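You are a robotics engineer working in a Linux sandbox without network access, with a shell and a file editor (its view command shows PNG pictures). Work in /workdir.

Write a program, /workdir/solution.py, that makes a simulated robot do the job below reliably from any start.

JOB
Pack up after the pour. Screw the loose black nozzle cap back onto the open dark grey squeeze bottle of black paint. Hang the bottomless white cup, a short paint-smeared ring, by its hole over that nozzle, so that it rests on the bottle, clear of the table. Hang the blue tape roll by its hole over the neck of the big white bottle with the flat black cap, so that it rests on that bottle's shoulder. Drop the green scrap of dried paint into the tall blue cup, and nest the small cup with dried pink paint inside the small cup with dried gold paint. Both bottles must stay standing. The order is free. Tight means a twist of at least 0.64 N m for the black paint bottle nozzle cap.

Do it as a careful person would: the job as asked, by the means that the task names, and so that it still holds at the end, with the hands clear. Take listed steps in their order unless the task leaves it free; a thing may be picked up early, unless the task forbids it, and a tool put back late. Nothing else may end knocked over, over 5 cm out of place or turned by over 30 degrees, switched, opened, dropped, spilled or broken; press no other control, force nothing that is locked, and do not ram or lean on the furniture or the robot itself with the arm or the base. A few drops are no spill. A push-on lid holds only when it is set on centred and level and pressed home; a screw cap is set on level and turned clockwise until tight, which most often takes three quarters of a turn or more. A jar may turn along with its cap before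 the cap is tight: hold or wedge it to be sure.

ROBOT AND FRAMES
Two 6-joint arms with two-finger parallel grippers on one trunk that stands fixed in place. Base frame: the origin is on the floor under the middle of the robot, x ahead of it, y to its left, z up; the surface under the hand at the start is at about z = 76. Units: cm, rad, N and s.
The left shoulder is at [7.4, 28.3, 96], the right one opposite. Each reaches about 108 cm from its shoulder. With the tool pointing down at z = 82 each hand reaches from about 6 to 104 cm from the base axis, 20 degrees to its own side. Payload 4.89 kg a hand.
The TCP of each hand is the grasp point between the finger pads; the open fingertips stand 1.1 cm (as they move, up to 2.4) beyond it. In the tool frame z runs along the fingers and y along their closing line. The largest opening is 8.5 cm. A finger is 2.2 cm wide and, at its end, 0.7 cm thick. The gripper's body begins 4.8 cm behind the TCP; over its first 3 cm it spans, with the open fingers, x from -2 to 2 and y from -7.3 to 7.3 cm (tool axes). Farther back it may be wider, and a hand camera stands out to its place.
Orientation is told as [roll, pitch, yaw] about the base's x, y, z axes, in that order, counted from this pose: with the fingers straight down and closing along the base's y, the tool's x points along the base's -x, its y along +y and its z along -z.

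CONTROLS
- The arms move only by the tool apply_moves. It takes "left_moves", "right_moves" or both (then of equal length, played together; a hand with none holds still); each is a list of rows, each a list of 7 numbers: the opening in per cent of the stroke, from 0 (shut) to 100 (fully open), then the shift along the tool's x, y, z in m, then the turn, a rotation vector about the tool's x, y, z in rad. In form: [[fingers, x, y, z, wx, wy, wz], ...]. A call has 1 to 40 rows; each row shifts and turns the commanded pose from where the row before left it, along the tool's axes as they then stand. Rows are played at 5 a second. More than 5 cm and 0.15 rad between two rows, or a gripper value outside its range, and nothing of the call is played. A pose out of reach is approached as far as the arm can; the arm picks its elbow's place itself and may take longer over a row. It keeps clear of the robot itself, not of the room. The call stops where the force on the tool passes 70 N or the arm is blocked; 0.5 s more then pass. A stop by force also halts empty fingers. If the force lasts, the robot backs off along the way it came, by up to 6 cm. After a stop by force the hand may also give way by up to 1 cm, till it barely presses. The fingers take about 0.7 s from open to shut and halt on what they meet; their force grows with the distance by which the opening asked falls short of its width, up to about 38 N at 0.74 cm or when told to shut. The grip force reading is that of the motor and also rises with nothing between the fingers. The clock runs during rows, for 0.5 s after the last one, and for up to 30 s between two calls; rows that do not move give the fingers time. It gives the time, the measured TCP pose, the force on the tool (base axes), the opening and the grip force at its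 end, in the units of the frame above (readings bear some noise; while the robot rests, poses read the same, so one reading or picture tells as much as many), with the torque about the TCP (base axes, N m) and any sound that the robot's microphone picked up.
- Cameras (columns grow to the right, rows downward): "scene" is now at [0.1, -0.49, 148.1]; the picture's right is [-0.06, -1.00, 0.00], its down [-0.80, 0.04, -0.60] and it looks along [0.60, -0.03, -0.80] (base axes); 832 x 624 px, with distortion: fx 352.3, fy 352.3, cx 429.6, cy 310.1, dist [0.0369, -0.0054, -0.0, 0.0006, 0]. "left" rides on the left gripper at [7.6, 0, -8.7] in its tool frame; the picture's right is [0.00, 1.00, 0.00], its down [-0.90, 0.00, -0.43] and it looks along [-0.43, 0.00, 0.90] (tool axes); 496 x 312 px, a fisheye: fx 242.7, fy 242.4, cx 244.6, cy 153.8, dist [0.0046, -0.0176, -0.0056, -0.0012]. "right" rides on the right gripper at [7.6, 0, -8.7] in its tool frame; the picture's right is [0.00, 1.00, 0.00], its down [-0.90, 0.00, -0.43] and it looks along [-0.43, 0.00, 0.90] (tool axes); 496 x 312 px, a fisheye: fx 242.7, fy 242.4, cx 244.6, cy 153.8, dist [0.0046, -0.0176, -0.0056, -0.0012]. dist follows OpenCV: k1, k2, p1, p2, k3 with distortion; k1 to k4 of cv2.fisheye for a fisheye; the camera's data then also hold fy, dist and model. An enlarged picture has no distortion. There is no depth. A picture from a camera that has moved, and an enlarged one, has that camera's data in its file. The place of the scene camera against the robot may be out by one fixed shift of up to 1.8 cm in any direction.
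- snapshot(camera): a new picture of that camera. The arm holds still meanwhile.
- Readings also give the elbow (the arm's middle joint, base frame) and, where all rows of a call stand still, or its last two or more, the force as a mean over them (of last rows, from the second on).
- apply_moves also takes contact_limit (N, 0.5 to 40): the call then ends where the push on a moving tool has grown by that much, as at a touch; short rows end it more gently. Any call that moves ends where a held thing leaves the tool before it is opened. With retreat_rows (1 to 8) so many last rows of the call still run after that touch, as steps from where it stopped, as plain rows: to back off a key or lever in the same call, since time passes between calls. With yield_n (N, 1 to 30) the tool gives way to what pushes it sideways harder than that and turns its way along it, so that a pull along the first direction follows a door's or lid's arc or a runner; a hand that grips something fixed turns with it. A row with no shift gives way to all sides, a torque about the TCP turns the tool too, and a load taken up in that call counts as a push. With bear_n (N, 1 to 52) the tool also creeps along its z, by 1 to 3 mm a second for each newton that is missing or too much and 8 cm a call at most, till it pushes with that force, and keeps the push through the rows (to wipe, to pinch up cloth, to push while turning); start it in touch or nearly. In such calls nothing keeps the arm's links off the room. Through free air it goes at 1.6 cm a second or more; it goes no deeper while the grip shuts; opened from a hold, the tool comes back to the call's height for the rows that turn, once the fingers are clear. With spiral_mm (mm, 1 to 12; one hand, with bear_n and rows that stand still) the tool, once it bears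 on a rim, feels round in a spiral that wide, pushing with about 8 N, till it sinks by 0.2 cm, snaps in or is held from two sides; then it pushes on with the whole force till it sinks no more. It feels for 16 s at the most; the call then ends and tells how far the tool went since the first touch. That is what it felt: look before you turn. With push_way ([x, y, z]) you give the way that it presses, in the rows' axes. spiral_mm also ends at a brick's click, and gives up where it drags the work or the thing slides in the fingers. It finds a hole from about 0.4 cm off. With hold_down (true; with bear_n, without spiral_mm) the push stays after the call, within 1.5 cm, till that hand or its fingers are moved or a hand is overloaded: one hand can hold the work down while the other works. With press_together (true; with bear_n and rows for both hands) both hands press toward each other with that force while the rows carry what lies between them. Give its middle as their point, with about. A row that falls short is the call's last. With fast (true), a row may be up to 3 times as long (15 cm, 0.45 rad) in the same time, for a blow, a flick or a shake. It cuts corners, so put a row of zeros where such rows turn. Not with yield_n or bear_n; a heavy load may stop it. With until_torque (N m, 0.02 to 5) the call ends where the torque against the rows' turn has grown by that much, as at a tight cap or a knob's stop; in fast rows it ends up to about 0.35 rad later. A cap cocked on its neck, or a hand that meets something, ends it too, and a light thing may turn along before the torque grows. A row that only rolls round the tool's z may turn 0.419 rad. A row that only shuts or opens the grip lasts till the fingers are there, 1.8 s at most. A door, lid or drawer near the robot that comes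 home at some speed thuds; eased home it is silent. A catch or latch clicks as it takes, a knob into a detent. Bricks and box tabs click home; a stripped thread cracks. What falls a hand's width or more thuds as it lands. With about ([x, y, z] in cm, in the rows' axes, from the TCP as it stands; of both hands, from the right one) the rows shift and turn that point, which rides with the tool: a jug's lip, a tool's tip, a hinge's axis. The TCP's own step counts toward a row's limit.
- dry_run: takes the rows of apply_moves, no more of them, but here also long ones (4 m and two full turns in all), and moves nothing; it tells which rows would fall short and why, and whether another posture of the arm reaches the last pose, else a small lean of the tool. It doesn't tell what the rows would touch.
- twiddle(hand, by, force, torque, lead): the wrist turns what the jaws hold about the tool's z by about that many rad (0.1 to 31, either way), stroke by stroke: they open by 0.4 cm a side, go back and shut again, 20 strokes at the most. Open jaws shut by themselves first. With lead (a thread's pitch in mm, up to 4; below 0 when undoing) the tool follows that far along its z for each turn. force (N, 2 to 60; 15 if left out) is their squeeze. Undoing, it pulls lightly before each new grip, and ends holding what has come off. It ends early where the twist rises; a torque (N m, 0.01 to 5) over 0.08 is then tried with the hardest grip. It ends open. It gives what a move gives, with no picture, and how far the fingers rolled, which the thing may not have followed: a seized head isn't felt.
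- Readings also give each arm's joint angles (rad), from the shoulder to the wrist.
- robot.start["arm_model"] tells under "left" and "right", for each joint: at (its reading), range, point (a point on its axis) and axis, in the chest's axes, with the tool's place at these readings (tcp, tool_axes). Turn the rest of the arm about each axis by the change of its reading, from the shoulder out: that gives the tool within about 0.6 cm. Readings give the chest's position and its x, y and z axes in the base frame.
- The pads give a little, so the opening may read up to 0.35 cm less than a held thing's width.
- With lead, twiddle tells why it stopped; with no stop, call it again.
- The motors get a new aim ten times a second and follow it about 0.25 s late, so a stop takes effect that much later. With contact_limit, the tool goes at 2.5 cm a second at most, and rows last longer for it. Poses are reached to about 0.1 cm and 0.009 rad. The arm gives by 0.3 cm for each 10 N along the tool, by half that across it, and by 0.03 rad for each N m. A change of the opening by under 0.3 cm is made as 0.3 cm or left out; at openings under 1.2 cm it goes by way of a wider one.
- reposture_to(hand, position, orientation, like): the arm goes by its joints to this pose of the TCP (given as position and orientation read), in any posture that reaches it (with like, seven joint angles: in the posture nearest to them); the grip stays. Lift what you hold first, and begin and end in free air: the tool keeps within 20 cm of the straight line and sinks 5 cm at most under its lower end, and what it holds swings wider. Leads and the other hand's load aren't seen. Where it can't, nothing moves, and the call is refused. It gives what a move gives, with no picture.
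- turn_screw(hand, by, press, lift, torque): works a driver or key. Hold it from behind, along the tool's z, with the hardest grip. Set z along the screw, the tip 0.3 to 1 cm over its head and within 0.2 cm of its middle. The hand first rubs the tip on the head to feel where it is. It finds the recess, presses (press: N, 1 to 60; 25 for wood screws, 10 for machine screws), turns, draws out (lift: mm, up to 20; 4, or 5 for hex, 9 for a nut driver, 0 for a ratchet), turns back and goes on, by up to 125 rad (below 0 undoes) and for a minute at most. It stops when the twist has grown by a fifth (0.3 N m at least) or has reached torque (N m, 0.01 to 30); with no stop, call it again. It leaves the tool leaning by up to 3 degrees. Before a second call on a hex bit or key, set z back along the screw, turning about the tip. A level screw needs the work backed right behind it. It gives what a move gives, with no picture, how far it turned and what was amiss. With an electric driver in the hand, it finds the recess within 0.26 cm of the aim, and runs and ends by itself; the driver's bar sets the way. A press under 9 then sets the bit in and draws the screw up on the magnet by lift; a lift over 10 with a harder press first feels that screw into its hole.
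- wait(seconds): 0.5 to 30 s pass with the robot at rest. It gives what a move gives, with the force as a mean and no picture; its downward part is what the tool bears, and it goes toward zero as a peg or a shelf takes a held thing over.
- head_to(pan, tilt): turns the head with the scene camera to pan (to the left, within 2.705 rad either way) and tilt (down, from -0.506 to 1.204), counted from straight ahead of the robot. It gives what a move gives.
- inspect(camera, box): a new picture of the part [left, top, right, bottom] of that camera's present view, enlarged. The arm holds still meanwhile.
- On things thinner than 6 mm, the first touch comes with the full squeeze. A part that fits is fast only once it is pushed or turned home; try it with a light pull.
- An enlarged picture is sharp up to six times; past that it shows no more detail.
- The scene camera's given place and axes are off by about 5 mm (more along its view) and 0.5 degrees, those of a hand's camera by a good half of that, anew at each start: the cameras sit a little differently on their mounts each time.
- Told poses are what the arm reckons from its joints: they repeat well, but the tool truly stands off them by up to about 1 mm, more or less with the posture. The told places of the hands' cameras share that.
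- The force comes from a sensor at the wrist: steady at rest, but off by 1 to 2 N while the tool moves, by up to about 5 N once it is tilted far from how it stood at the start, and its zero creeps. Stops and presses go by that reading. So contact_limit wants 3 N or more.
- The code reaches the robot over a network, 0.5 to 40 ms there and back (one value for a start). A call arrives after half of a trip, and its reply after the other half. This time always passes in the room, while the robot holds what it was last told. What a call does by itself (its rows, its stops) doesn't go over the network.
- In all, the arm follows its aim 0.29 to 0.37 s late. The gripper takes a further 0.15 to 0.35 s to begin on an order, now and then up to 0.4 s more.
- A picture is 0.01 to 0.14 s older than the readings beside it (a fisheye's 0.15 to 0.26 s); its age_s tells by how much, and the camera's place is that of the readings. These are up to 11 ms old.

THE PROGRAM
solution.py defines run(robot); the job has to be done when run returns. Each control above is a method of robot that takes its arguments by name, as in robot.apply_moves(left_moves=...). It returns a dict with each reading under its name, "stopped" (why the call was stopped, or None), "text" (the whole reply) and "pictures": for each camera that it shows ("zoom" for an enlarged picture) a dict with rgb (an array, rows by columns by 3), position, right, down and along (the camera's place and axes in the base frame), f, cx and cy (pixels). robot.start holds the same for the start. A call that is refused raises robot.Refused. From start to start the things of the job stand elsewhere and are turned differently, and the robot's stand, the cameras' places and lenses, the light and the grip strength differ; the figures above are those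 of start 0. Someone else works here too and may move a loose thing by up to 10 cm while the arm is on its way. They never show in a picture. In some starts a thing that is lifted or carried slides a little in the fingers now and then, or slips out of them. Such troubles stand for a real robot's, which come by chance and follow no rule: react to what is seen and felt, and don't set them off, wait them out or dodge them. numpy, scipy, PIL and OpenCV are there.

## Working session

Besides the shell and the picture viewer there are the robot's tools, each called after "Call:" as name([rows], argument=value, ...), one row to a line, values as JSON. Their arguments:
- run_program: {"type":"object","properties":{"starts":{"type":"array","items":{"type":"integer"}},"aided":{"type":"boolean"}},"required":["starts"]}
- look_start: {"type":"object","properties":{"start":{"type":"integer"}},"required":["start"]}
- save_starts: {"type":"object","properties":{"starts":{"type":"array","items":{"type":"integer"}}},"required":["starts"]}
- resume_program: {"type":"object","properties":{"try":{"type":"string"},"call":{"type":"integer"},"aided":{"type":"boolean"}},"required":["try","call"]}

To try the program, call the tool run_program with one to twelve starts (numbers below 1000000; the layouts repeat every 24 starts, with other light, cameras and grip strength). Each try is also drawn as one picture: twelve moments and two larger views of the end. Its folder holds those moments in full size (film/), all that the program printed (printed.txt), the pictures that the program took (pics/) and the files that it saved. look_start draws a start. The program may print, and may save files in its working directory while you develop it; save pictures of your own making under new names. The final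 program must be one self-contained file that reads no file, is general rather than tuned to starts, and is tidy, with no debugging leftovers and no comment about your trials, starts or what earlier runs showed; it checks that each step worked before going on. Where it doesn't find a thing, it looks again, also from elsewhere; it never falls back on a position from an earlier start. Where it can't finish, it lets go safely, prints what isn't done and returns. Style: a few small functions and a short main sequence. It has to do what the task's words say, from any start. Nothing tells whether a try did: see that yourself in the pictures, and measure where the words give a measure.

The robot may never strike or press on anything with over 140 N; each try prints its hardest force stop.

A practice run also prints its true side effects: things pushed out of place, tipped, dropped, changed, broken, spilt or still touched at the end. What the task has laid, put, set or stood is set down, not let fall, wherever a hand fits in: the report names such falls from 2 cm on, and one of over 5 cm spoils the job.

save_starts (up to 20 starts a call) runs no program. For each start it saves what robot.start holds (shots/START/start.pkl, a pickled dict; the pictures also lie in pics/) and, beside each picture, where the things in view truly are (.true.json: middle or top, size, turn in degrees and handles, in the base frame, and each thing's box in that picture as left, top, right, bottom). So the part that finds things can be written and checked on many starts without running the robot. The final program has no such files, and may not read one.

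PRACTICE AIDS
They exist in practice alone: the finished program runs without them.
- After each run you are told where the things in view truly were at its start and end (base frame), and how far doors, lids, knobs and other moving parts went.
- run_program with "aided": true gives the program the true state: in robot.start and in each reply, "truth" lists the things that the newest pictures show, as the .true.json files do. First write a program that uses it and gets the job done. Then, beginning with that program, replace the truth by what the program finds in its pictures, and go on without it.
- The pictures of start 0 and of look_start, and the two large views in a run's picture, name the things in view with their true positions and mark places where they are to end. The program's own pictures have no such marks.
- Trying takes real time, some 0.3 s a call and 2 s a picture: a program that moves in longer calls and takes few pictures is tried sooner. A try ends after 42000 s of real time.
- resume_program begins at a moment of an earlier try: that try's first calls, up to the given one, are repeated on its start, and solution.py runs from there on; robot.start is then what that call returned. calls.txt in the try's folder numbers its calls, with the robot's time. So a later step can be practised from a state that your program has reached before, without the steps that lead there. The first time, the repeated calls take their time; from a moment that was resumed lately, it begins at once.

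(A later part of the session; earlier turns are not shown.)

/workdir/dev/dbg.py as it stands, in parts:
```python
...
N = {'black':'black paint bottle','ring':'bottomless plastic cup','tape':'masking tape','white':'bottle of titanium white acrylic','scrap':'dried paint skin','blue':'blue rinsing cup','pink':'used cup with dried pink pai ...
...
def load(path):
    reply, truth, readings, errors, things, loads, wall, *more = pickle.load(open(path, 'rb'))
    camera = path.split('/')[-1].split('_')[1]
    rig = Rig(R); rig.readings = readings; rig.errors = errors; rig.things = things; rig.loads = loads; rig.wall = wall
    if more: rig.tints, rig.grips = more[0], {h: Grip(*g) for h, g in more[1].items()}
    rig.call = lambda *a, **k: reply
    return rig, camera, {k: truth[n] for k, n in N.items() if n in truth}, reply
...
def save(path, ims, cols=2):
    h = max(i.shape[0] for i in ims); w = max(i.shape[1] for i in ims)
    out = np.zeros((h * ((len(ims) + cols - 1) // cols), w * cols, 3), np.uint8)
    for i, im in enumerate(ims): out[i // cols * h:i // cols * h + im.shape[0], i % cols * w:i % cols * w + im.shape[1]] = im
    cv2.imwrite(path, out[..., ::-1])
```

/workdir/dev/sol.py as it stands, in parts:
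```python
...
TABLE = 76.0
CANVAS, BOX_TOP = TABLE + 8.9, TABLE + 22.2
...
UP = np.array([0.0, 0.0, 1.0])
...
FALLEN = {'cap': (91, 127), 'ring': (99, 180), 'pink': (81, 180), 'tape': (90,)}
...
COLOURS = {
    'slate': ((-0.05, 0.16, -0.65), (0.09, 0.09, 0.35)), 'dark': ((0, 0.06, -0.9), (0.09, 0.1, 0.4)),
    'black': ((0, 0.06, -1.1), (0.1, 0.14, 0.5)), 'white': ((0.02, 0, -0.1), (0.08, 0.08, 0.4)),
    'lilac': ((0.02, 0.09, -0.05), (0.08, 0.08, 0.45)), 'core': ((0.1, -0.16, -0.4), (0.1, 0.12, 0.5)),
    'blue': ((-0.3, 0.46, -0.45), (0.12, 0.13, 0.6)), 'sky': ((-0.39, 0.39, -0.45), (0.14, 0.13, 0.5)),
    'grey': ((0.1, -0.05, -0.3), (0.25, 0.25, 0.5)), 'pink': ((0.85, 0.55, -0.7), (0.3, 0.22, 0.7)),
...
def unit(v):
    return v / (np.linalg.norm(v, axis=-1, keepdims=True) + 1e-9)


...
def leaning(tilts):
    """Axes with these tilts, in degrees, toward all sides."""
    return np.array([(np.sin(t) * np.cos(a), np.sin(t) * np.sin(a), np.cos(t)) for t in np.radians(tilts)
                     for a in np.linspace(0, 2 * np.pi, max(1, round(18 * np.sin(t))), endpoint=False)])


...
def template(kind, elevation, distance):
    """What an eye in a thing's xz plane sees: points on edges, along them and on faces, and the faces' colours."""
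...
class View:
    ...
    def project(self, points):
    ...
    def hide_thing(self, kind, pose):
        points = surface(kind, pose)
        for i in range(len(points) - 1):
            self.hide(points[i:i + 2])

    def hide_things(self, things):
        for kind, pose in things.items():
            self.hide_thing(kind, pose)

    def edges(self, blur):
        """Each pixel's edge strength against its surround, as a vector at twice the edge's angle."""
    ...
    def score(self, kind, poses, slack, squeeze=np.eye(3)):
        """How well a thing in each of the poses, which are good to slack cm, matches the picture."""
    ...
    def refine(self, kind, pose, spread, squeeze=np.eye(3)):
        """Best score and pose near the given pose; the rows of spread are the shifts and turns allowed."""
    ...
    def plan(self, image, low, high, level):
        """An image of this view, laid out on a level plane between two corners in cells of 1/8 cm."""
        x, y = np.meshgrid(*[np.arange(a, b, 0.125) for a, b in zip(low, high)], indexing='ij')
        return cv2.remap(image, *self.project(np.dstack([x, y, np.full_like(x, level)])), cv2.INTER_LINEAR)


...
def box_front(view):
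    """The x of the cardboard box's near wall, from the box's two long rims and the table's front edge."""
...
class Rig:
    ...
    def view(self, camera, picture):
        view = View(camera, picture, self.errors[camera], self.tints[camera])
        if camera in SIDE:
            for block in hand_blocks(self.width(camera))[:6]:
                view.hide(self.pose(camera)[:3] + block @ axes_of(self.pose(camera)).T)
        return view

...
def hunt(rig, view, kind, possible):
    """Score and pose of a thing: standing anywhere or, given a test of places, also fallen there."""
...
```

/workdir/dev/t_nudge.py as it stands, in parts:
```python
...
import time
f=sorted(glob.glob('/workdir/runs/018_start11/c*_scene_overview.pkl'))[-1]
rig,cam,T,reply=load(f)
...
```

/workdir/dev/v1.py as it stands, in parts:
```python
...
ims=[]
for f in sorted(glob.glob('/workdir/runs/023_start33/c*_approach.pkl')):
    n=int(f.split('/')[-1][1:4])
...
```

View /tmp/a.png

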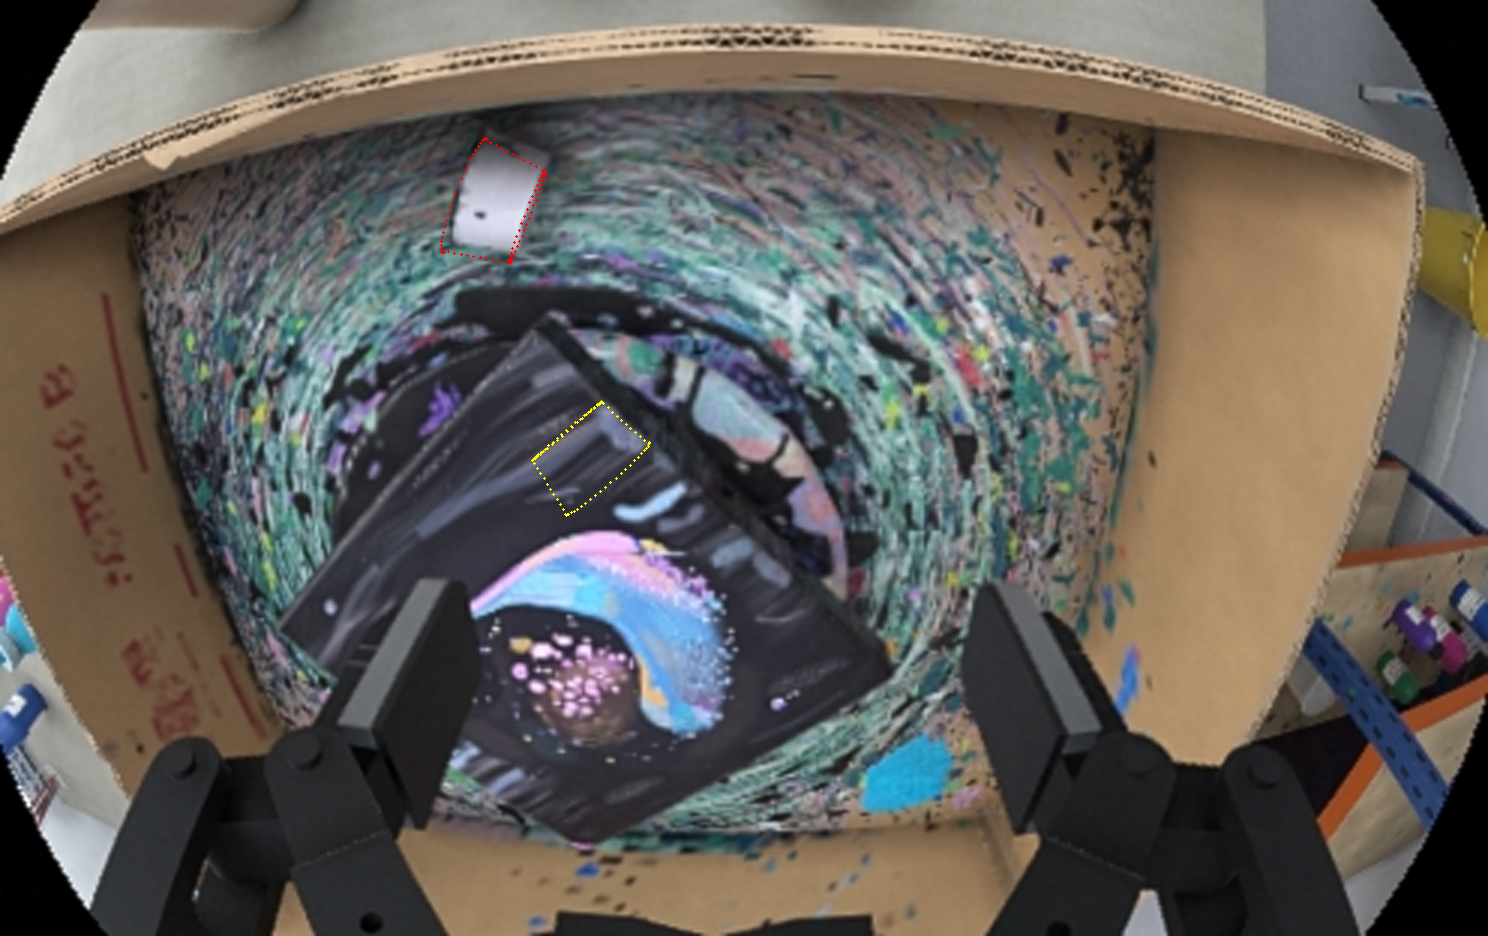

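```bash
cd /workdir && cat > /tmp/t.py <<'EOF'
import sys,pickle; sys.path.insert(0,'dev')
from dbg import *
for run in ('024_start34','024_start37','023_start32'):
  for cam in ('left','scene'):
    out=[]
    for f in sorted(glob.glob(f'runs/{run}/c*_{cam}_*.pkl'))[1:26]:
        rig,cam,T,r=load(f); v=rig.view(cam,list(r['pictures'].values())[0])
        light=v.log.mean(2); v.hide_things(rig.things)
        strip=(rig.wall-28,-10),(rig.wall-18,35),TABLE
        l=v.plan(light,*strip)[v.plan(v.free,*strip)>.5]
        out.append(f"{np.median(l) if len(l)>500 else 0:.2f}/{np.percentile(light,78):.2f}/{light.mean():.2f}")
    print(run,cam,*out)
EOF
python3 /tmp/t.py; cat dev/t_col.py | head -40
```

```text
024_start34 left 4.97/4.98/4.62 5.11/4.97/4.51 5.00/4.96/4.57 4.94/4.89/4.50 4.92/4.88/4.47 4.20/4.97/4.49 5.05/4.98/4.51 4.95/4.92/4.47 4.81/4.86/4.45 5.08/4.97/4.60 5.04/5.01/4.62 5.11/5.10/4.71 5.03/5.01/4.62 5.13/5.00/4.59 5.07/4.96/4.59 0.00/4.94/4.45 0.00/4.83/4.34 0.00/4.81/4.29 5.22/5.16/4.67
024_start34 scene 4.98/5.18/4.74 4.98/5.18/4.74 4.98/5.18/4.75 4.98/5.18/4.74 5.00/5.02/4.74 4.98/5.18/4.74 4.99/5.18/4.75 4.99/5.18/4.74 5.03/5.02/4.69 4.99/5.18/4.74 4.99/5.18/4.74 5.02/5.18/4.75 5.02/5.18/4.75 5.01/5.18/4.75 5.04/5.13/4.86 5.01/5.18/4.75 5.01/5.18/4.75 5.04/5.03/4.74
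024_start37 left 5.16/5.18/4.77 5.22/5.09/4.61 5.17/5.12/4.68 5.15/5.09/4.66 5.28/5.22/4.76 4.47/5.23/4.73 5.16/5.08/4.57 5.29/5.24/4.72 5.02/5.06/4.57 5.26/5.14/4.69 5.24/5.13/4.72 5.23/5.23/4.82 5.19/5.22/4.78 5.18/5.24/4.81 0.00/5.22/4.76 0.00/5.06/4.57 0.00/5.05/4.53 0.00/5.14/4.61 5.29/5.19/4.68
024_start37 scene 5.10/5.29/4.83 5.10/5.29/4.83 5.09/5.29/4.83 5.10/5.29/4.83 5.09/5.11/4.85 5.10/5.29/4.83 5.11/5.29/4.83 5.11/5.29/4.83 5.13/5.29/4.83 5.13/5.29/4.83 5.13/5.29/4.83 5.10/5.21/4.91 5.13/5.29/4.83 5.13/5.29/4.83 5.11/5.13/4.85
023_start32 left 5.09/5.09/4.73 5.19/5.05/4.57 5.18/5.08/4.67 5.07/4.97/4.56 5.13/5.04/4.61 5.19/5.09/4.68 5.13/5.03/4.62 5.17/5.09/4.65 4.30/5.02/4.53 5.13/5.08/4.59 5.07/5.04/4.56 5.00/5.05/4.61 5.13/5.00/4.61 5.14/5.02/4.63 5.08/4.96/4.57 5.12/5.00/4.61 5.12/5.00/4.61 5.16/5.04/4.65 5.15/5.02/4.63 5.13/5.01/4.62 5.14/5.01/4.63 0.00/4.95/4.48 0.00/4.94/4.45 0.00/4.96/4.46 0.00/5.00/4.58
023_start32 scene 5.15/5.31/4.87 5.16/5.31/4.87 5.16/5.30/4.87 5.16/5.31/4.87 5.17/5.15/4.91 5.16/5.31/4.87 5.18/5.15/4.83 5.16/5.30/4.87 5.16/5.15/4.91 5.16/5.30/4.87 5.16/5.31/4.87 5.16/5.31/4.87 5.18/5.17/4.88 5.17/5.31/4.88 5.17/5.31/4.88 5.18/5.17/4.88 5.16/5.31/4.88 5.16/5.31/4.88 5.18/5.17/4.88 5.16/5.31/4.88 5.16/5.31/4.88 5.18/5.17/4.88 5.16/5.31/4.88 5.16/5.31/4.88 5.18/5.17/4.88
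import sys; sys.path.insert(0,'/workdir/dev')
from dbg import *
from collections import defaultdict
S=defaultdict(list)
for f in sorted(sum([glob.glob(a+'/c*.pkl') for a in sys.argv[1:]],[])):
    rig,cam,T,reply=load(f)
    if 'zoom' in reply['pictures']: v=View(reply['pictures']['zoom'],rig.errors['scene'])
    else: v=rig.look(cam)
    if not rig.errors['left'].any(): continue
    for kind,t in T.items():
        if kind=='scrap' or t['tilt']>2: continue
        pose=np.r_[t['centre'],UP]
        if cam!='scene' and np.linalg.norm(pose[:3]-rig.pose(cam)[:3])>13: continue
        if cam=='scene' and not 'viewpoints' in f: continue
        if (kind=='gold' and abs(T['pink']['centre'][2]-81)<1) or (kind=='cap' and T.get('ring',{'centre':[0,0,0]})['centre'][2]>94): continue
        if any(k!=kind for k,_ in rig.loads.values()): continue
        way=unit(v.place-pose[:3]); d=np.linalg.norm(v.place-pose[:3]); side=unit(np.cross(UP,way+1e-6)); fr=np.stack([np.cross(side,UP),side,UP])
        pts,n,col=template(kind,round(float(np.arcsin(way[2])),1),round(float(d)))
        if len(col)==0: continue
        u,w=v.project((pose[:3]+pts[2*n:]@fr)[None]); c=cv2.remap(v.colour,u,w,cv2.INTER_NEAREST)[0]; fr_=cv2.remap(v.free,u,w,cv2.INTER_NEAREST)[0]>0
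        for name,(m,sd) in COLOURS.items():
            k=fr_&(np.abs(col[:,0]-m).sum(1)<1e-5)
            if k.sum()>5: S[kind,name,cam=='scene'].append(np.median(c[k],0))
for k,v in sorted(S.items()):
    v=np.array(v); m,sd=np.array(COLOURS[k[1]]); z=(((v-m)/sd)**2).sum(1)
    print(k,len(v),'p3',np.percentile(v,3,0).round(2),'med',np.median(v,0).round(2),'p97',np.percentile(v,97,0).round(2),'z',np.percentile(z,[50,90,100]).round(1))
```

```bash
cd /workdir && cat > dev/t_set.py <<'EOF'
"""Builds a set of (picture, kind, true pose) for fallen or displaced things."""
import sys,pickle,os; sys.path.insert(0,'/workdir/dev')
from dbg import *
def view_of(f):
    rig,cam,T,r=load(f)
    return rig,rig.view(cam,list(r['pictures'].values())[0]),T,r
if __name__=='__main__':
  out=pickle.load(open('dev/set.pkl','rb')) if os.path.exists('dev/set.pkl') else {}
  for d in sorted(sum([glob.glob(a) for a in sys.argv[1:]],[])):
    files=sorted(glob.glob(d+'/c*.pkl'),key=lambda f:int(f.split('/c')[-1].split('_')[0])); known={}; seen={}
    for f in files:
        raw=pickle.load(open(f,'rb')); now={t['name'] for t in raw[0].get('truth',[])}
        T={k:raw[1][n] for k,n in N.items() if n in now}
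        for k,t in T.items():
            if k not in FALLEN or t['tilt']<20 or any(k==l[0] for l in raw[5].values()) or t['centre'][2]<76: continue
            key=(k,*np.round(t['centre'],0),round(t['tilt']/10)); known.setdefault(key,[])
            tag=(key,f.split('/c')[-1][4:]); seen[tag]=seen.get(tag,0)+1
            if seen[tag]<=3: known[key].append((f,t))
    for key,items in known.items():
        k=key[0]; t=items[0][1]; axes=leaning([t['tilt']]); 
        a=np.linspace(0,2*np.pi,72,endpoint=False); tl=np.radians(t['tilt']); axes=np.c_[np.sin(tl)*np.cos(a),np.sin(tl)*np.sin(a),np.cos(tl)+0*a]
        tot=0
        for f,t in items:
            rig,v,T,r=view_of(f); tot=tot+v.score(k,np.c_[np.tile(t['centre'],(72,1)),axes],0.6)
        ax=axes[np.argmax(tot)]
        print(d,key[0],t['centre'],t['tilt'],t['yaw'],'az',round(np.degrees(np.arctan2(ax[1],ax[0]))),len(items),flush=True)
        for f,t in items: out[f,k]=np.r_[t['centre'],ax]
  pickle.dump(out,open('dev/set.pkl','wb')); print(len(out))
EOF
python3 dev/t_set.py 'runs/018_*' 'runs/02[0234]_*'
```

```text
runs/018_start10 tape [51.5, -16.0, 97.8] 28 -60.0 az -115 4
runs/018_start10 tape [51.3, -15.9, 97.7] 28 -64.0 az -125 9
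runs/018_start11 cap [42.7, 8.2, 77.6] 127 36.0 az -85 3
runs/018_start11 cap [38.4, 2.9, 77.6] 127 -107.0 az 140 3
runs/018_start11 pink [46.7, -6.5, 78.6] 80 171.0 az 60 6
runs/018_start11 pink [36.4, -7.4, 78.6] 80 143.0 az 45 6
runs/018_start11 tape [52.1, -20.0, 98.1] 179 131.0 az 180 12
runs/018_start11 ring [48.0, -14.0, 78.9] 98 -47.0 az 35 11
runs/018_start12 cap [51.2, 29.9, 77.6] 127 133.0 az -80 6
runs/018_start13 pink [43.4, -27.3, 78.6] 81 -62.0 az -10 6
runs/018_start13 pink [43.6, -28.6, 78.6] 80 -64.0 az -10 6
runs/018_start13 pink [43.8, -27.8, 78.6] 81 -63.0 az -10 6
runs/018_start13 pink [44.1, -27.1, 78.6] 81 -60.0 az -5 8
runs/018_start13 pink [44.6, -29.1, 78.6] 80 -59.0 az -10 6
runs/018_start13 pink [44.7, -28.3, 78.6] 81 -56.0 az 0 6
runs/018_start13 tape [43.9, -38.0, 81.6] 90 97.0 az 5 11
runs/018_start13 pink [52.8, -24.2, 78.6] 80 -49.0 az -25 11
runs/020_start22 cap [54.2, 25.1, 77.6] 127 119.0 az -120 14
runs/023_start27 cap [50.1, 26.0, 77.6] 127 -114.0 az -5 12
runs/023_start28 cap [38.8, 2.1, 77.6] 127 108.0 az -165 12
runs/023_start28 pink [53.4, -11.8, 78.6] 81 91.0 az -140 16
runs/023_start28 tape [51.5, -21.1, 97.7] 28 -80.0 az -110 13
runs/023_start28 pink [49.9, -6.2, 78.6] 80 128.0 az -165 10
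runs/023_start28 pink [48.7, -5.6, 78.6] 80 108.0 az -175 10
runs/023_start29 cap [34.4, 43.2, 77.6] 127 102.0 az 90 7
runs/023_start30 pink [19.3, -17.3, 76.1] 87 -6.0 az -90 1
runs/023_start30 ring [57.0, -7.3, 79.7] 98 80.0 az 170 10
runs/023_start30 ring [40.2, -51.8, 113.3] 143 107.0 az -60 8
runs/023_start30 ring [33.3, -93.9, 79.5] 98 -12.0 az 0 15
runs/023_start31 cap [55.9, 7.7, 77.6] 127 -151.0 az 140 21
runs/023_start31 pink [40.1, -3.5, 78.6] 80 -119.0 az 110 7
runs/023_start32 pink [46.8, -6.7, 78.6] 80 -52.0 az 50 10
runs/023_start32 pink [40.3, -0.1, 78.6] 81 134.0 az 10 10
runs/023_start32 pink [40.1, -2.2, 78.6] 81 159.0 az 35 7
runs/023_start32 pink [41.9, -2.5, 78.6] 80 118.0 az 25 10
runs/023_start32 pink [40.6, -0.3, 78.6] 80 133.0 az 45 7
runs/023_start32 pink [41.8, -2.9, 78.6] 80 127.0 az 25 25
runs/023_start32 ring [68.9, 2.8, 79.8] 98 12.0 az 70 23
runs/023_start33 pink [43.3, 2.7, 78.5] 81 -71.0 az 55 7
runs/023_start33 pink [41.2, 3.1, 78.5] 81 -98.0 az 30 19
runs/024_start41 ring [52.5, 13.7, 77.9] 180 -9.0 az 0 14
408
```

```bash
cd /workdir && cat > /tmp/t.py <<'EOF'
import sys,pickle; sys.path.insert(0,'dev')
from t_set import *
S=pickle.load(open('dev/set.pkl','rb'))
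ims=[]; import random; random.seed(1)
items=[(f,k) for f,k in S if k=='pink' and '023' in f and ('approach' in f or 'confirm' in f)]; random.shuffle(items)
for f,k in items[:20]:
    rig,v,T,r=view_of(f); p=S[f,k]
    sc,q=v.refine(k,p,np.diag([.2,.2,0,0,0,.08]))
    u,w=v.project(q[:3]); R=5*v.picture['f']/np.linalg.norm(v.place-q[:3]); s=150/R
    im=cv2.warpAffine(v.picture['rgb'],np.float32([[s,0,150-s*u],[0,s,150-s*w]]),(300,300),flags=cv2.INTER_CUBIC)
    cv2.putText(im,f'{sc:.2f} {f.split("/")[-1][5:16]}',(3,16),0,.55,(255,255,0),2); ims.append(im)
save('/tmp/a.png',ims,5)
EOF
python3 /tmp/t.py
```

```text
(no output)
```

View /tmp/a.png

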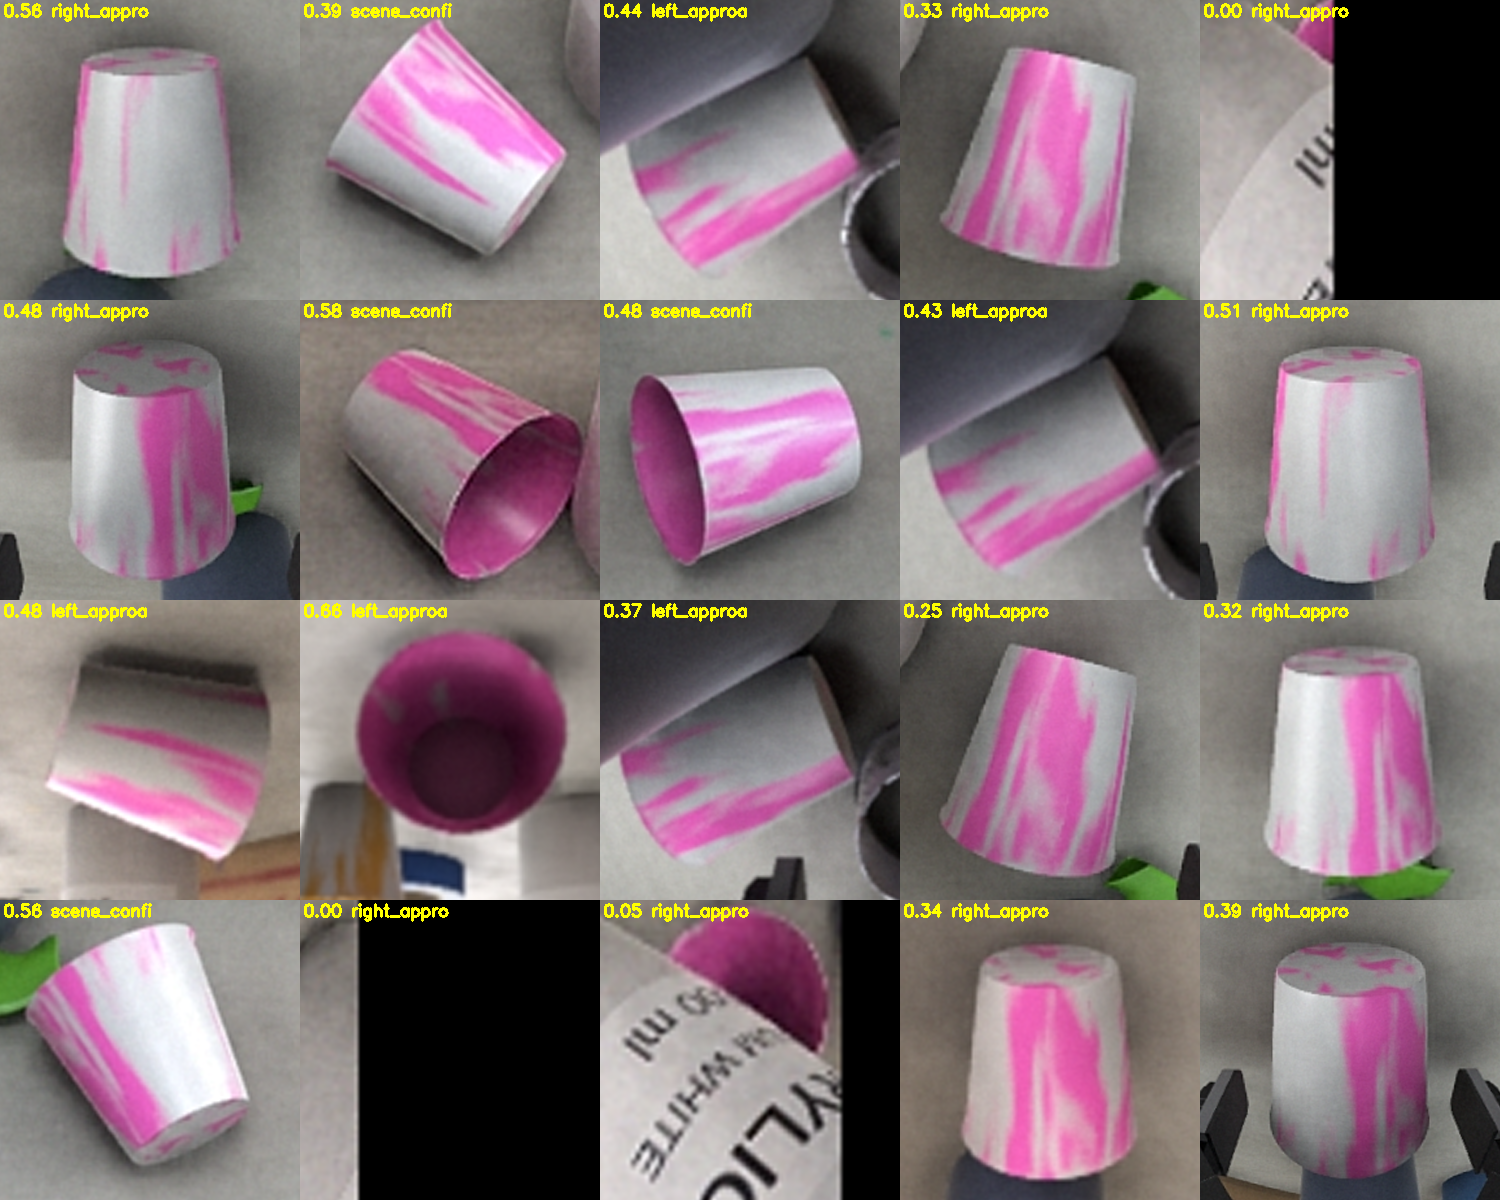

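```bash
cd /workdir && cat > dev/t_col.py <<'EOF'
import sys,pickle; sys.path.insert(0,'/workdir/dev')
from t_set import *
from collections import defaultdict
SET=pickle.load(open('dev/set.pkl','rb'))
S=defaultdict(list); P=defaultdict(list)
def add(v,kind,pose,tag):
    way=unit(v.place-pose[:3]); d=np.linalg.norm(v.place-pose[:3]); side=unit(np.cross(pose[3:],way+1e-6)); fr=np.stack([np.cross(side,pose[3:]),side,pose[3:]])
    pts,n,col=template(kind,round(float(np.arcsin(way@pose[3:])),1),round(float(d)))
    if len(col)==0: return
    u,w=v.project((pose[:3]+pts[2*n:]@fr)[None]); c=cv2.remap(v.colour,u,w,cv2.INTER_NEAREST)[0]; fr_=cv2.remap(v.free,u,w,cv2.INTER_NEAREST)[0]>0
    if fr_.mean()<.6: return
    for name,(m,sd) in COLOURS.items():
        k=fr_&(np.abs(col[:,0]-m).sum(1)<1e-5)
        if k.sum()>5: S[kind,name,tag].append(np.median(c[k],0)); P[kind,name,tag].append(c[k])
for (f,k),p in SET.items():
    if '/018' in f or '/020' in f: continue
    rig,v,T,r=view_of(f); v.hide_things({a:b for a,b in rig.things.items() if a!=k}); add(v,k,p,'fallen')
for f in sorted(glob.glob('runs/024_*/c*.pkl')):
    if 'calibrate' in f or 'face' in f or 'start42' in f: continue
    if 'overview' in f and 'c021' not in f and 'c005' not in f: continue
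    rig,v,T,r=view_of(f)
    for kind in ('pink','ring','cap'):
        t=T.get(kind)
        if not t or t['tilt']>5: continue
        pose=np.r_[t['centre'],UP]
        if v.camera!='scene' and np.linalg.norm(pose[:3]-rig.pose(v.camera)[:3])>15: continue
        if kind=='pink' and abs(pose[2]-81)<1: continue
        if kind=='cap' and T.get('ring',{'centre':[0,0,0]})['centre'][2]>94: continue
        add(v,kind,pose,v.camera[:1]=='s' and 'scene' or 'hand')
for k,v in sorted(S.items()):
    v=np.array(v); m,sd=np.array(COLOURS[k[1]]); z=np.array([np.minimum((((c-m)/sd)**2).sum(1),8).mean() for c in P[k]]); a=np.vstack(P[k])
    print(k,len(v),'p3',np.percentile(v,3,0).round(2),'med',np.median(v,0).round(2),'p97',np.percentile(v,97,0).round(2),'pixel',a.mean(0).round(2),a.std(0).round(2),'miss',np.percentile(z,[50,90,100]).round(1))
EOF
python3 dev/t_col.py
```

```text
('cap', 'black', 'fallen') 28 p3 [-0.04  0.01 -1.53] med [-0.01  0.07 -1.13] p97 [ 0.04  0.09 -0.97] pixel [-0.    0.05 -1.15] [0.04 0.05 0.35] miss [0.7 1.5 2.5]
('cap', 'black', 'hand') 44 p3 [-0.04  0.02 -1.2 ] med [-0.    0.05 -1.07] p97 [ 0.02  0.08 -0.85] pixel [-0.    0.04 -1.05] [0.04 0.06 0.25] miss [0.5 1.  1.2]
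('cap', 'black', 'scene') 64 p3 [-0.03 -0.03 -1.34] med [-0.02  0.09 -0.98] p97 [ 0.02  0.11 -0.77] pixel [-0.01  0.07 -0.97] [0.04 0.06 0.28] miss [0.6 1.1 2.3]
('cap', 'dark', 'fallen') 24 p3 [-0.05  0.03 -1.51] med [-0.01  0.08 -1.06] p97 [ 0.02  0.12 -0.91] pixel [-0.01  0.08 -1.15] [0.04 0.05 0.33] miss [0.9 2.9 3.5]
('cap', 'dark', 'hand') 44 p3 [-0.03  0.04 -1.04] med [-0.    0.06 -0.86] p97 [ 0.03  0.08 -0.69] pixel [ 0.    0.06 -0.86] [0.03 0.03 0.19] miss [0.4 0.8 1.2]
('cap', 'dark', 'scene') 64 p3 [-0.03  0.07 -1.02] med [-0.02  0.09 -0.7 ] p97 [ 0.    0.1  -0.59] pixel [-0.01  0.08 -0.79] [0.04 0.05 0.21] miss [0.7 1.2 1.6]
('pink', 'grey', 'fallen') 114 p3 [ 0.02 -0.   -0.25] med [0.11 0.05 0.07] p97 [0.38 0.21 0.26] pixel [0.22 0.14 0.03] [0.24 0.18 0.25] miss [2.5 3.7 3.9]
('pink', 'grey', 'hand') 36 p3 [ 0.04 -0.14 -0.27] med [ 0.17  0.01 -0.05] p97 [0.37 0.18 0.01] pixel [ 0.22  0.04 -0.13] [0.18 0.18 0.19] miss [1.5 2.4 3.2]
('pink', 'grey', 'scene') 33 p3 [ 0.04 -0.04 -0.49] med [ 0.14  0.04 -0.32] p97 [ 0.31  0.17 -0.12] pixel [ 0.19  0.07 -0.31] [0.19 0.14 0.2 ] miss [1.  2.2 3.8]
('pink', 'pink', 'fallen') 30 p3 [ 0.67  0.46 -1.12] med [ 0.81  0.54 -0.6 ] p97 [ 0.89  0.62 -0.27] pixel [ 0.77  0.51 -0.68] [0.18 0.13 0.43] miss [0.8 2.  2.7]
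('pink', 'pink', 'hand') 48 p3 [ 0.88  0.57 -0.92] med [ 0.92  0.62 -0.66] p97 [ 0.97  0.65 -0.44] pixel [ 0.89  0.58 -0.64] [0.14 0.1  0.34] miss [0.7 1.  1.2]
('pink', 'pink', 'scene') 34 p3 [ 0.84  0.53 -0.62] med [ 0.9   0.62 -0.51] p97 [ 0.93  0.64 -0.32] pixel [ 0.82  0.55 -0.44] [0.23 0.17 0.26] miss [1.1 1.9 3.1]
('ring', 'lilac', 'fallen') 23 p3 [ 0.03 -0.25 -0.49] med [ 0.05  0.04 -0.13] p97 [0.21 0.06 0.3 ] pixel [ 0.08 -0.03 -0.15] [0.08 0.13 0.44] miss [1.8 8.  8. ]
('ring', 'lilac', 'hand') 44 p3 [-0.    0.05 -0.04] med [0.02 0.1  0.14] p97 [0.03 0.12 0.43] pixel [ 0.02  0.09 -0.  ] [0.07 0.05 0.47] miss [1.7 2.2 2.5]
('ring', 'lilac', 'scene') 56 p3 [ 0.01  0.07 -0.14] med [0.01 0.09 0.02] p97 [0.02 0.11 0.16] pixel [ 0.    0.1  -0.11] [0.07 0.04 0.36] miss [1.  1.8 2.8]
```

```bash
cd /workdir && cp dev/sol.py dev/sol_v3.py && cat > dev/t_hunt.py <<'EOF'
import sys,pickle; sys.path.insert(0,'/workdir/dev')
from t_set import *
import time
SET=pickle.load(open('dev/set.pkl','rb'))
if len(sys.argv)>1: exec(sys.argv[1])
last=None; t0=time.time()
for (f,k),p in SET.items():
    if '/018' in f or '/020' in f or k=='tape' or p[2]>90 or p[2]<77: continue
    if not ('overview' in f or 'close_views' in f): continue
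    key=(f.split('/')[1],k,f.split('/c')[-1].split('_',1)[1],*p[:2].round())
    if key==last and 'overview' in f: continue
    last=key
    rig,v,T,r=view_of(f); v.hide_things({a:b for a,b in rig.things.items() if a!=k})
    for a,t in T.items():
        if a!=k and a not in rig.things and t['tilt']<5: v.hide_thing(a,np.r_[t['centre'],UP])
    tr=v.refine(k,p,np.diag([.3,.3,0,0,0,.08]))[0]
    ok=lambda q: (q[:,1]<rig.things['black'][1]+40)
    s,q=hunt(rig,v,k,ok)
    v.hide_thing(k,p); s2,q2=hunt(rig,v,k,ok)
    print(f[5:-4],k,f'true {tr:.2f} found {s:.2f} err {np.linalg.norm(q[:3]-p[:3]):.1f} ang {np.degrees(np.arccos(np.clip(q[3:]@p[3:],-1,1))):.0f} false {s2:.2f}',q2[:2].round() if q2 is not None else '',flush=True)
print(time.time()-t0)
EOF
python3 dev/t_hunt.py > /tmp/h0.txt & python3 dev/t_hunt.py "
COLOURS['smeared']=((0.22,0.12,-0.05),(0.26,0.2,0.35)); SHAPES['pink'][:3]=[(a,b,'smeared') for a,b,c in SHAPES['pink'][:3]]
COLOURS['lilac']=((0.02,0.08,0.05),(0.1,0.09,0.35))" > /tmp/h1.txt; wait; paste /tmp/h0.txt <(cut -d' ' -f3- /tmp/h1.txt)
```

```text
023_start28/c088_left_close_views cap true 0.01 found 0.24 err 13.2 ang 68 false 0.24 [52.  2.]	true 0.01 found 0.24 err 13.2 ang 68 false 0.24 [52.  2.]
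023_start28/c093_right_close_views cap true 0.00 found 0.32 err 13.8 ang 40 false 0.35 [52.  6.]	true 0.00 found 0.32 err 13.8 ang 40 false 0.35 [52.  6.]
023_start28/c098_left_close_views cap true 0.00 found 0.27 err 13.1 ang 36 false 0.27 [52.  0.]	true 0.00 found 0.27 err 13.1 ang 36 false 0.27 [52.  0.]
023_start28/c101_left_close_views cap true 0.55 found 0.56 err 0.2 ang 4 false 0.30 [30. 23.]	true 0.55 found 0.56 err 0.2 ang 4 false 0.30 [30. 23.]
023_start28/c230_scene_overview pink true 0.49 found 0.49 err 0.2 ang 3 false 0.38 [ 45. -36.]	true 0.49 found 0.49 err 0.2 ang 3 false 0.36 [ 45. -36.]
023_start28/c370_scene_overview pink true 0.45 found 0.45 err 0.2 ang 5 false 0.44 [27. 36.]	true 0.45 found 0.45 err 0.2 ang 5 false 0.29 [ 57. -15.]
023_start28/c425_scene_overview pink true 0.48 found 0.48 err 0.2 ang 3 false 0.43 [27. 36.]	true 0.48 found 0.48 err 0.2 ang 3 false 0.29 [ 57. -15.]
023_start29/c053_scene_overview cap true 0.54 found 0.55 err 0.9 ang 32 false 0.42 [49. 21.]	true 0.54 found 0.55 err 0.9 ang 32 false 0.42 [49.  4.]
023_start30/c435_scene_overview ring true 0.01 found 0.38 err 46.5 ang 119 false 0.29 [ 24. -41.]	true 0.01 found 0.36 err 57.3 ang 138 false 0.35 [23. 39.]
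023_start30/c441_left_close_views ring true 0.50 found 0.51 err 0.4 ang 6 false 0.38 [82. -3.]	true 0.50 found 0.51 err 0.4 ang 6 false 0.28 [72. 20.]
023_start30/c471_right_close_views ring true 0.00 found 0.36 err 131.2 ang 47 false 0.36 [85. 27.]	true 0.00 found 0.24 err 121.3 ang 40 false 0.24 [72. 21.]
023_start30/c476_left_close_views ring true 0.00 found 0.31 err 109.3 ang 138 false 0.31 [67. 10.]	true 0.00 found 0.31 err 62.3 ang 15 false 0.31 [ 54. -35.]
023_start30/c500_scene_overview ring true 0.00 found 0.30 err 54.0 ang 41 false 0.30 [ 24. -41.]	true 0.00 found 0.30 err 54.0 ang 41 false 0.30 [ 24. -41.]
023_start30/c506_left_close_views ring true 0.00 found 0.39 err 102.4 ang 138 false 0.38 [81. -4.]	true 0.00 found 0.26 err 126.2 ang 44 false 0.28 [72. 20.]
023_start31/c059_left_close_views cap true 0.45 found 0.46 err 0.5 ang 4 false 0.43 [52. -1.]	true 0.45 found 0.46 err 0.5 ang 4 false 0.43 [52. -2.]
023_start31/c109_left_close_views cap true 0.45 found 0.45 err 0.5 ang 4 false 0.44 [52. -2.]	true 0.45 found 0.45 err 0.5 ang 3 false 0.43 [52. -2.]
023_start31/c119_left_close_views cap true 0.45 found 0.46 err 0.3 ang 4 false 0.22 [53.  6.]	true 0.45 found 0.45 err 0.3 ang 3 false 0.24 [56.  7.]
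023_start31/c293_scene_overview pink true 0.58 found 0.59 err 0.1 ang 1 false 0.33 [39. -3.]	true 0.59 found 0.60 err 0.1 ang 1 false 0.32 [ 44. -19.]
023_start32/c235_scene_overview pink true 0.51 found 0.52 err 0.1 ang 1 false 0.35 [ 44. -33.]	true 0.52 found 0.53 err 0.1 ang 1 false 0.33 [ 44. -19.]
023_start32/c271_scene_overview pink true 0.50 found 0.52 err 0.2 ang 5 false 0.35 [ 44. -33.]	true 0.53 found 0.54 err 0.2 ang 3 false 0.33 [ 44. -19.]
023_start32/c293_scene_overview pink true 0.47 found 0.47 err 0.2 ang 1 false 0.34 [ 44. -33.]	true 0.50 found 0.50 err 0.1 ang 2 false 0.33 [ 44. -19.]
023_start32/c337_scene_overview pink true 0.52 found 0.52 err 0.2 ang 1 false 0.35 [ 44. -33.]	true 0.52 found 0.52 err 0.2 ang 1 false 0.32 [ 44. -19.]
023_start32/c359_scene_overview pink true 0.49 found 0.49 err 0.2 ang 2 false 0.34 [40.  1.]	true 0.49 found 0.49 err 0.2 ang 2 false 0.32 [ 44. -19.]
023_start32/c403_scene_overview pink true 0.52 found 0.50 err 0.1 ang 2 false 0.35 [ 44. -32.]	true 0.53 found 0.53 err 0.2 ang 1 false 0.35 [ 44. -19.]
023_start32/c482_left_close_views pink true 0.00 found 0.32 err 29.4 ang 152 false 0.32 [56. 24.]	true 0.00 found 0.24 err 18.4 ang 152 false 0.23 [ 57. -11.]
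023_start32/c515_left_close_views pink true 0.00 found 0.30 err 29.6 ang 152 false 0.30 [57. 23.]	true 0.00 found 0.27 err 18.3 ang 152 false 0.27 [ 57. -13.]
023_start32/c549_left_close_views pink true 0.00 found 0.33 err 29.3 ang 151 false 0.33 [57. 22.]	true 0.00 found 0.25 err 18.6 ang 152 false 0.25 [ 57. -13.]
023_start32/c628_right_close_views pink true 0.00 found 0.30 err 25.9 ang 48 false 0.30 [55. 20.]	true 0.00 found 0.28 err 27.7 ang 151 false 0.28 [57. 22.]
023_start32/c476_scene_overview ring true 0.00 found 0.33 err 26.6 ang 120 false 0.33 [43. -5.]	true 0.00 found 0.36 err 27.0 ang 32 false 0.36 [43. -3.]
023_start32/c482_left_close_views ring true 0.37 found 0.34 err 14.3 ang 144 false 0.36 [79.  6.]	true 0.37 found 0.42 err 0.4 ang 1 false 0.28 [106.  -3.]
023_start32/c493_scene_overview ring true 0.01 found 0.33 err 26.6 ang 120 false 0.33 [43. -5.]	true 0.01 found 0.35 err 27.0 ang 32 false 0.35 [43. -3.]
023_start32/c515_left_close_views ring true 0.36 found 0.34 err 14.6 ang 144 false 0.34 [81.  3.]	true 0.36 found 0.31 err 1.3 ang 5 false 0.25 [58. 37.]
023_start32/c549_left_close_views ring true 0.36 found 0.34 err 13.1 ang 145 false 0.34 [79.  6.]	true 0.36 found 0.39 err 0.3 ang 3 false 0.27 [58. 32.]
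023_start32/c628_right_close_views ring true 0.42 found 0.43 err 0.4 ang 3 false 0.33 [94. 19.]	true 0.42 found 0.39 err 0.5 ang 4 false 0.27 [ 71. -17.]
023_start33/c164_scene_overview pink true 0.59 found 0.59 err 0.2 ang 3 false 0.36 [ 44. -28.]	true 0.60 found 0.60 err 0.1 ang 1 false 0.32 [55. 18.]
023_start33/c186_scene_overview pink true 0.43 found 0.43 err 0.3 ang 0 false 0.36 [ 44. -28.]	true 0.51 found 0.50 err 0.2 ang 0 false 0.32 [55. 18.]
024_start41/c151_scene_overview ring true 0.24 found 0.35 err 38.6 ang 81 false 0.27 [ 25. -40.]	true 0.17 found 0.27 err 38.6 ang 81 false 0.27 [ 25. -40.]
024_start41/c177_left_close_views ring true 0.08 found 0.37 err 37.5 ang 81 false 0.37 [88.  1.]	true 0.09 found 0.28 err 1.6 ang 81 false 0.26 [67. 37.]
118.15063285827637	117.25676941871643
```

```bash
cd /workdir && cat > /tmp/t.py <<'EOF'
import sys,pickle; sys.path.insert(0,'dev')
from t_set import *
ims=[]
for d in sorted(glob.glob('runs/02[034]_*')):
    fs=sorted(glob.glob(d+'/c*_scene_overview.pkl'))
    if not fs: continue
    rig,v,T,r=view_of(fs[0]); wall=box_front(v); b=T['black']['centre']
    e=v.edges(1)
    # profile along y: edge direction is that of the x axis in the picture
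    out=[]
    for lo,hi,z in ((wall+3,wall+60,BOX_TOP),(wall-24,wall-3,TABLE)):
        x,y=np.meshgrid(np.arange(lo,hi,.5),np.arange(-60,70,.125),indexing='ij'); P=np.dstack([x,y,0*x+z])
        u,w=v.project(P); u2,w2=v.project(P+[.2,0,0]); du,dv=u2-u,w2-w; fld=cv2.remap(e,u,w,cv2.INTER_LINEAR)
        s=((fld[...,0]*(du*du-dv*dv)+fld[...,1]*2*du*dv)/(du*du+dv*dv)).mean(0); ys=y[0]-b[1]
        out+= [f"{ys[m][s[m].argmax()]:.1f}({s[m].max():.2f})" for m in ((ys>20),(ys<-20))]
    print(d,f'{wall-b[0]:.2f}',*out)
rig,v,T,r=view_of(sorted(glob.glob('runs/024_start41/c*_scene_overview.pkl'))[-1]); b=T['black']['centre']
ims=[v.plan(v.picture['rgb'],(b[0]-25,b[1]-110),(b[0]+85,b[1]+60),z)[::-1,::-1] for z in (TABLE,CANVAS)]
ims=[cv2.resize(np.ascontiguousarray(i),None,fx=.75,fy=.75) for i in ims]
for im in ims:
    for k in range(-100,60,20): cv2.putText(im,str(k),(int((60-k)*6),650),0,.5,(255,255,0),1); cv2.line(im,(int((60-k)*6),630),(int((60-k)*6),660),(255,255,0))
    for k in range(-20,85,10): cv2.putText(im,str(k),(5,int((85-k)*6)),0,.5,(255,255,0),1); cv2.line(im,(0,int((85-k)*6)),(30,int((85-k)*6)),(255,255,0))
save('/tmp/a.png',ims,1)
EOF
python3 /tmp/t.py
```

```text
runs/020_start14 12.25 39.5(0.63) -34.0(0.57) 47.1(0.74) -43.9(0.20)
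runs/020_start15 14.88 42.0(0.55) -34.9(0.66) 48.1(0.69) -45.4(0.18)
runs/020_start16 13.38 41.1(0.69) -34.1(0.63) 48.5(0.75) -43.9(0.19)
runs/020_start17 11.75 37.4(0.44) -34.2(0.48) 46.2(0.68) -43.9(0.21)
runs/020_start18 12.50 39.4(0.60) -34.9(0.54) 46.8(0.73) -44.9(0.19)
runs/020_start19 12.62 38.9(0.64) -35.2(0.59) 46.2(0.74) -44.9(0.21)
runs/020_start20 11.38 39.2(0.61) -33.2(0.59) 47.2(0.74) -43.5(0.18)
runs/020_start21 11.75 39.2(0.59) -33.8(0.59) 47.6(0.72) -43.1(0.21)
runs/020_start22 12.75 40.1(0.70) -35.0(0.59) 47.4(0.74) -44.6(0.19)
runs/020_start23 12.88 39.1(0.62) -33.6(0.53) 47.1(0.73) -25.0(0.20)
runs/020_start24 12.00 40.9(0.63) -34.8(0.63) 48.1(0.74) -44.8(0.19)
runs/020_start25 12.75 41.1(0.58) -33.5(0.65) 48.5(0.71) -42.9(0.21)
runs/023_start26 12.00 40.1(0.69) -33.0(0.60) 47.6(0.75) -43.5(0.19)
runs/023_start27 12.62 39.8(0.58) -33.6(0.54) 47.1(0.68) -43.6(0.19)
runs/023_start28 12.88 39.8(0.69) -33.6(0.62) 47.5(0.76) -43.5(0.17)
runs/023_start29 11.38 39.8(0.65) -34.4(0.59) 47.4(0.74) -44.1(0.18)
runs/023_start30 12.75 39.6(0.65) -35.2(0.46) 47.4(0.70) -26.4(0.19)
runs/023_start31 11.50 39.5(0.66) -33.5(0.62) 47.0(0.76) -44.0(0.18)
runs/023_start32 11.62 39.9(0.68) -34.0(0.61) 47.5(0.75) -44.1(0.17)
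runs/023_start33 12.38 39.5(0.64) -34.6(0.60) 47.0(0.75) -44.1(0.22)
runs/024_start34 12.25 39.5(0.67) -33.1(0.61) 47.4(0.75) -42.6(0.20)
runs/024_start35 12.00 38.2(0.57) -35.8(0.48) 45.9(0.74) -46.0(0.16)
runs/024_start36 11.62 39.6(0.59) -34.0(0.54) 47.8(0.75) -43.4(0.18)
runs/024_start37 13.38 41.0(0.70) -33.2(0.66) 48.5(0.76) -43.4(0.19)
runs/024_start38 11.62 39.0(0.62) -33.8(0.57) 47.1(0.72) -43.4(0.22)
runs/024_start39 11.88 40.8(0.67) -34.1(0.59) 47.5(0.72) -45.1(0.17)
runs/024_start40 11.38 39.6(0.67) -34.8(0.59) 47.2(0.75) -44.8(0.18)
runs/024_start41 12.88 40.6(0.59) -33.6(0.56) 48.6(0.73) -24.5(0.21)
runs/024_start42 13.38 40.8(0.60) -34.1(0.64) 48.1(0.75) -43.8(0.22)
runs/024_start43 12.75 39.4(0.66) -34.5(0.64) 47.0(0.75) -44.2(0.22)
runs/024_start44 12.88 39.2(0.68) -35.2(0.57) 46.5(0.75) -45.9(0.18)
runs/024_start45 12.88 38.2(0.67) -34.0(0.60) 45.9(0.75) -44.0(0.19)
```

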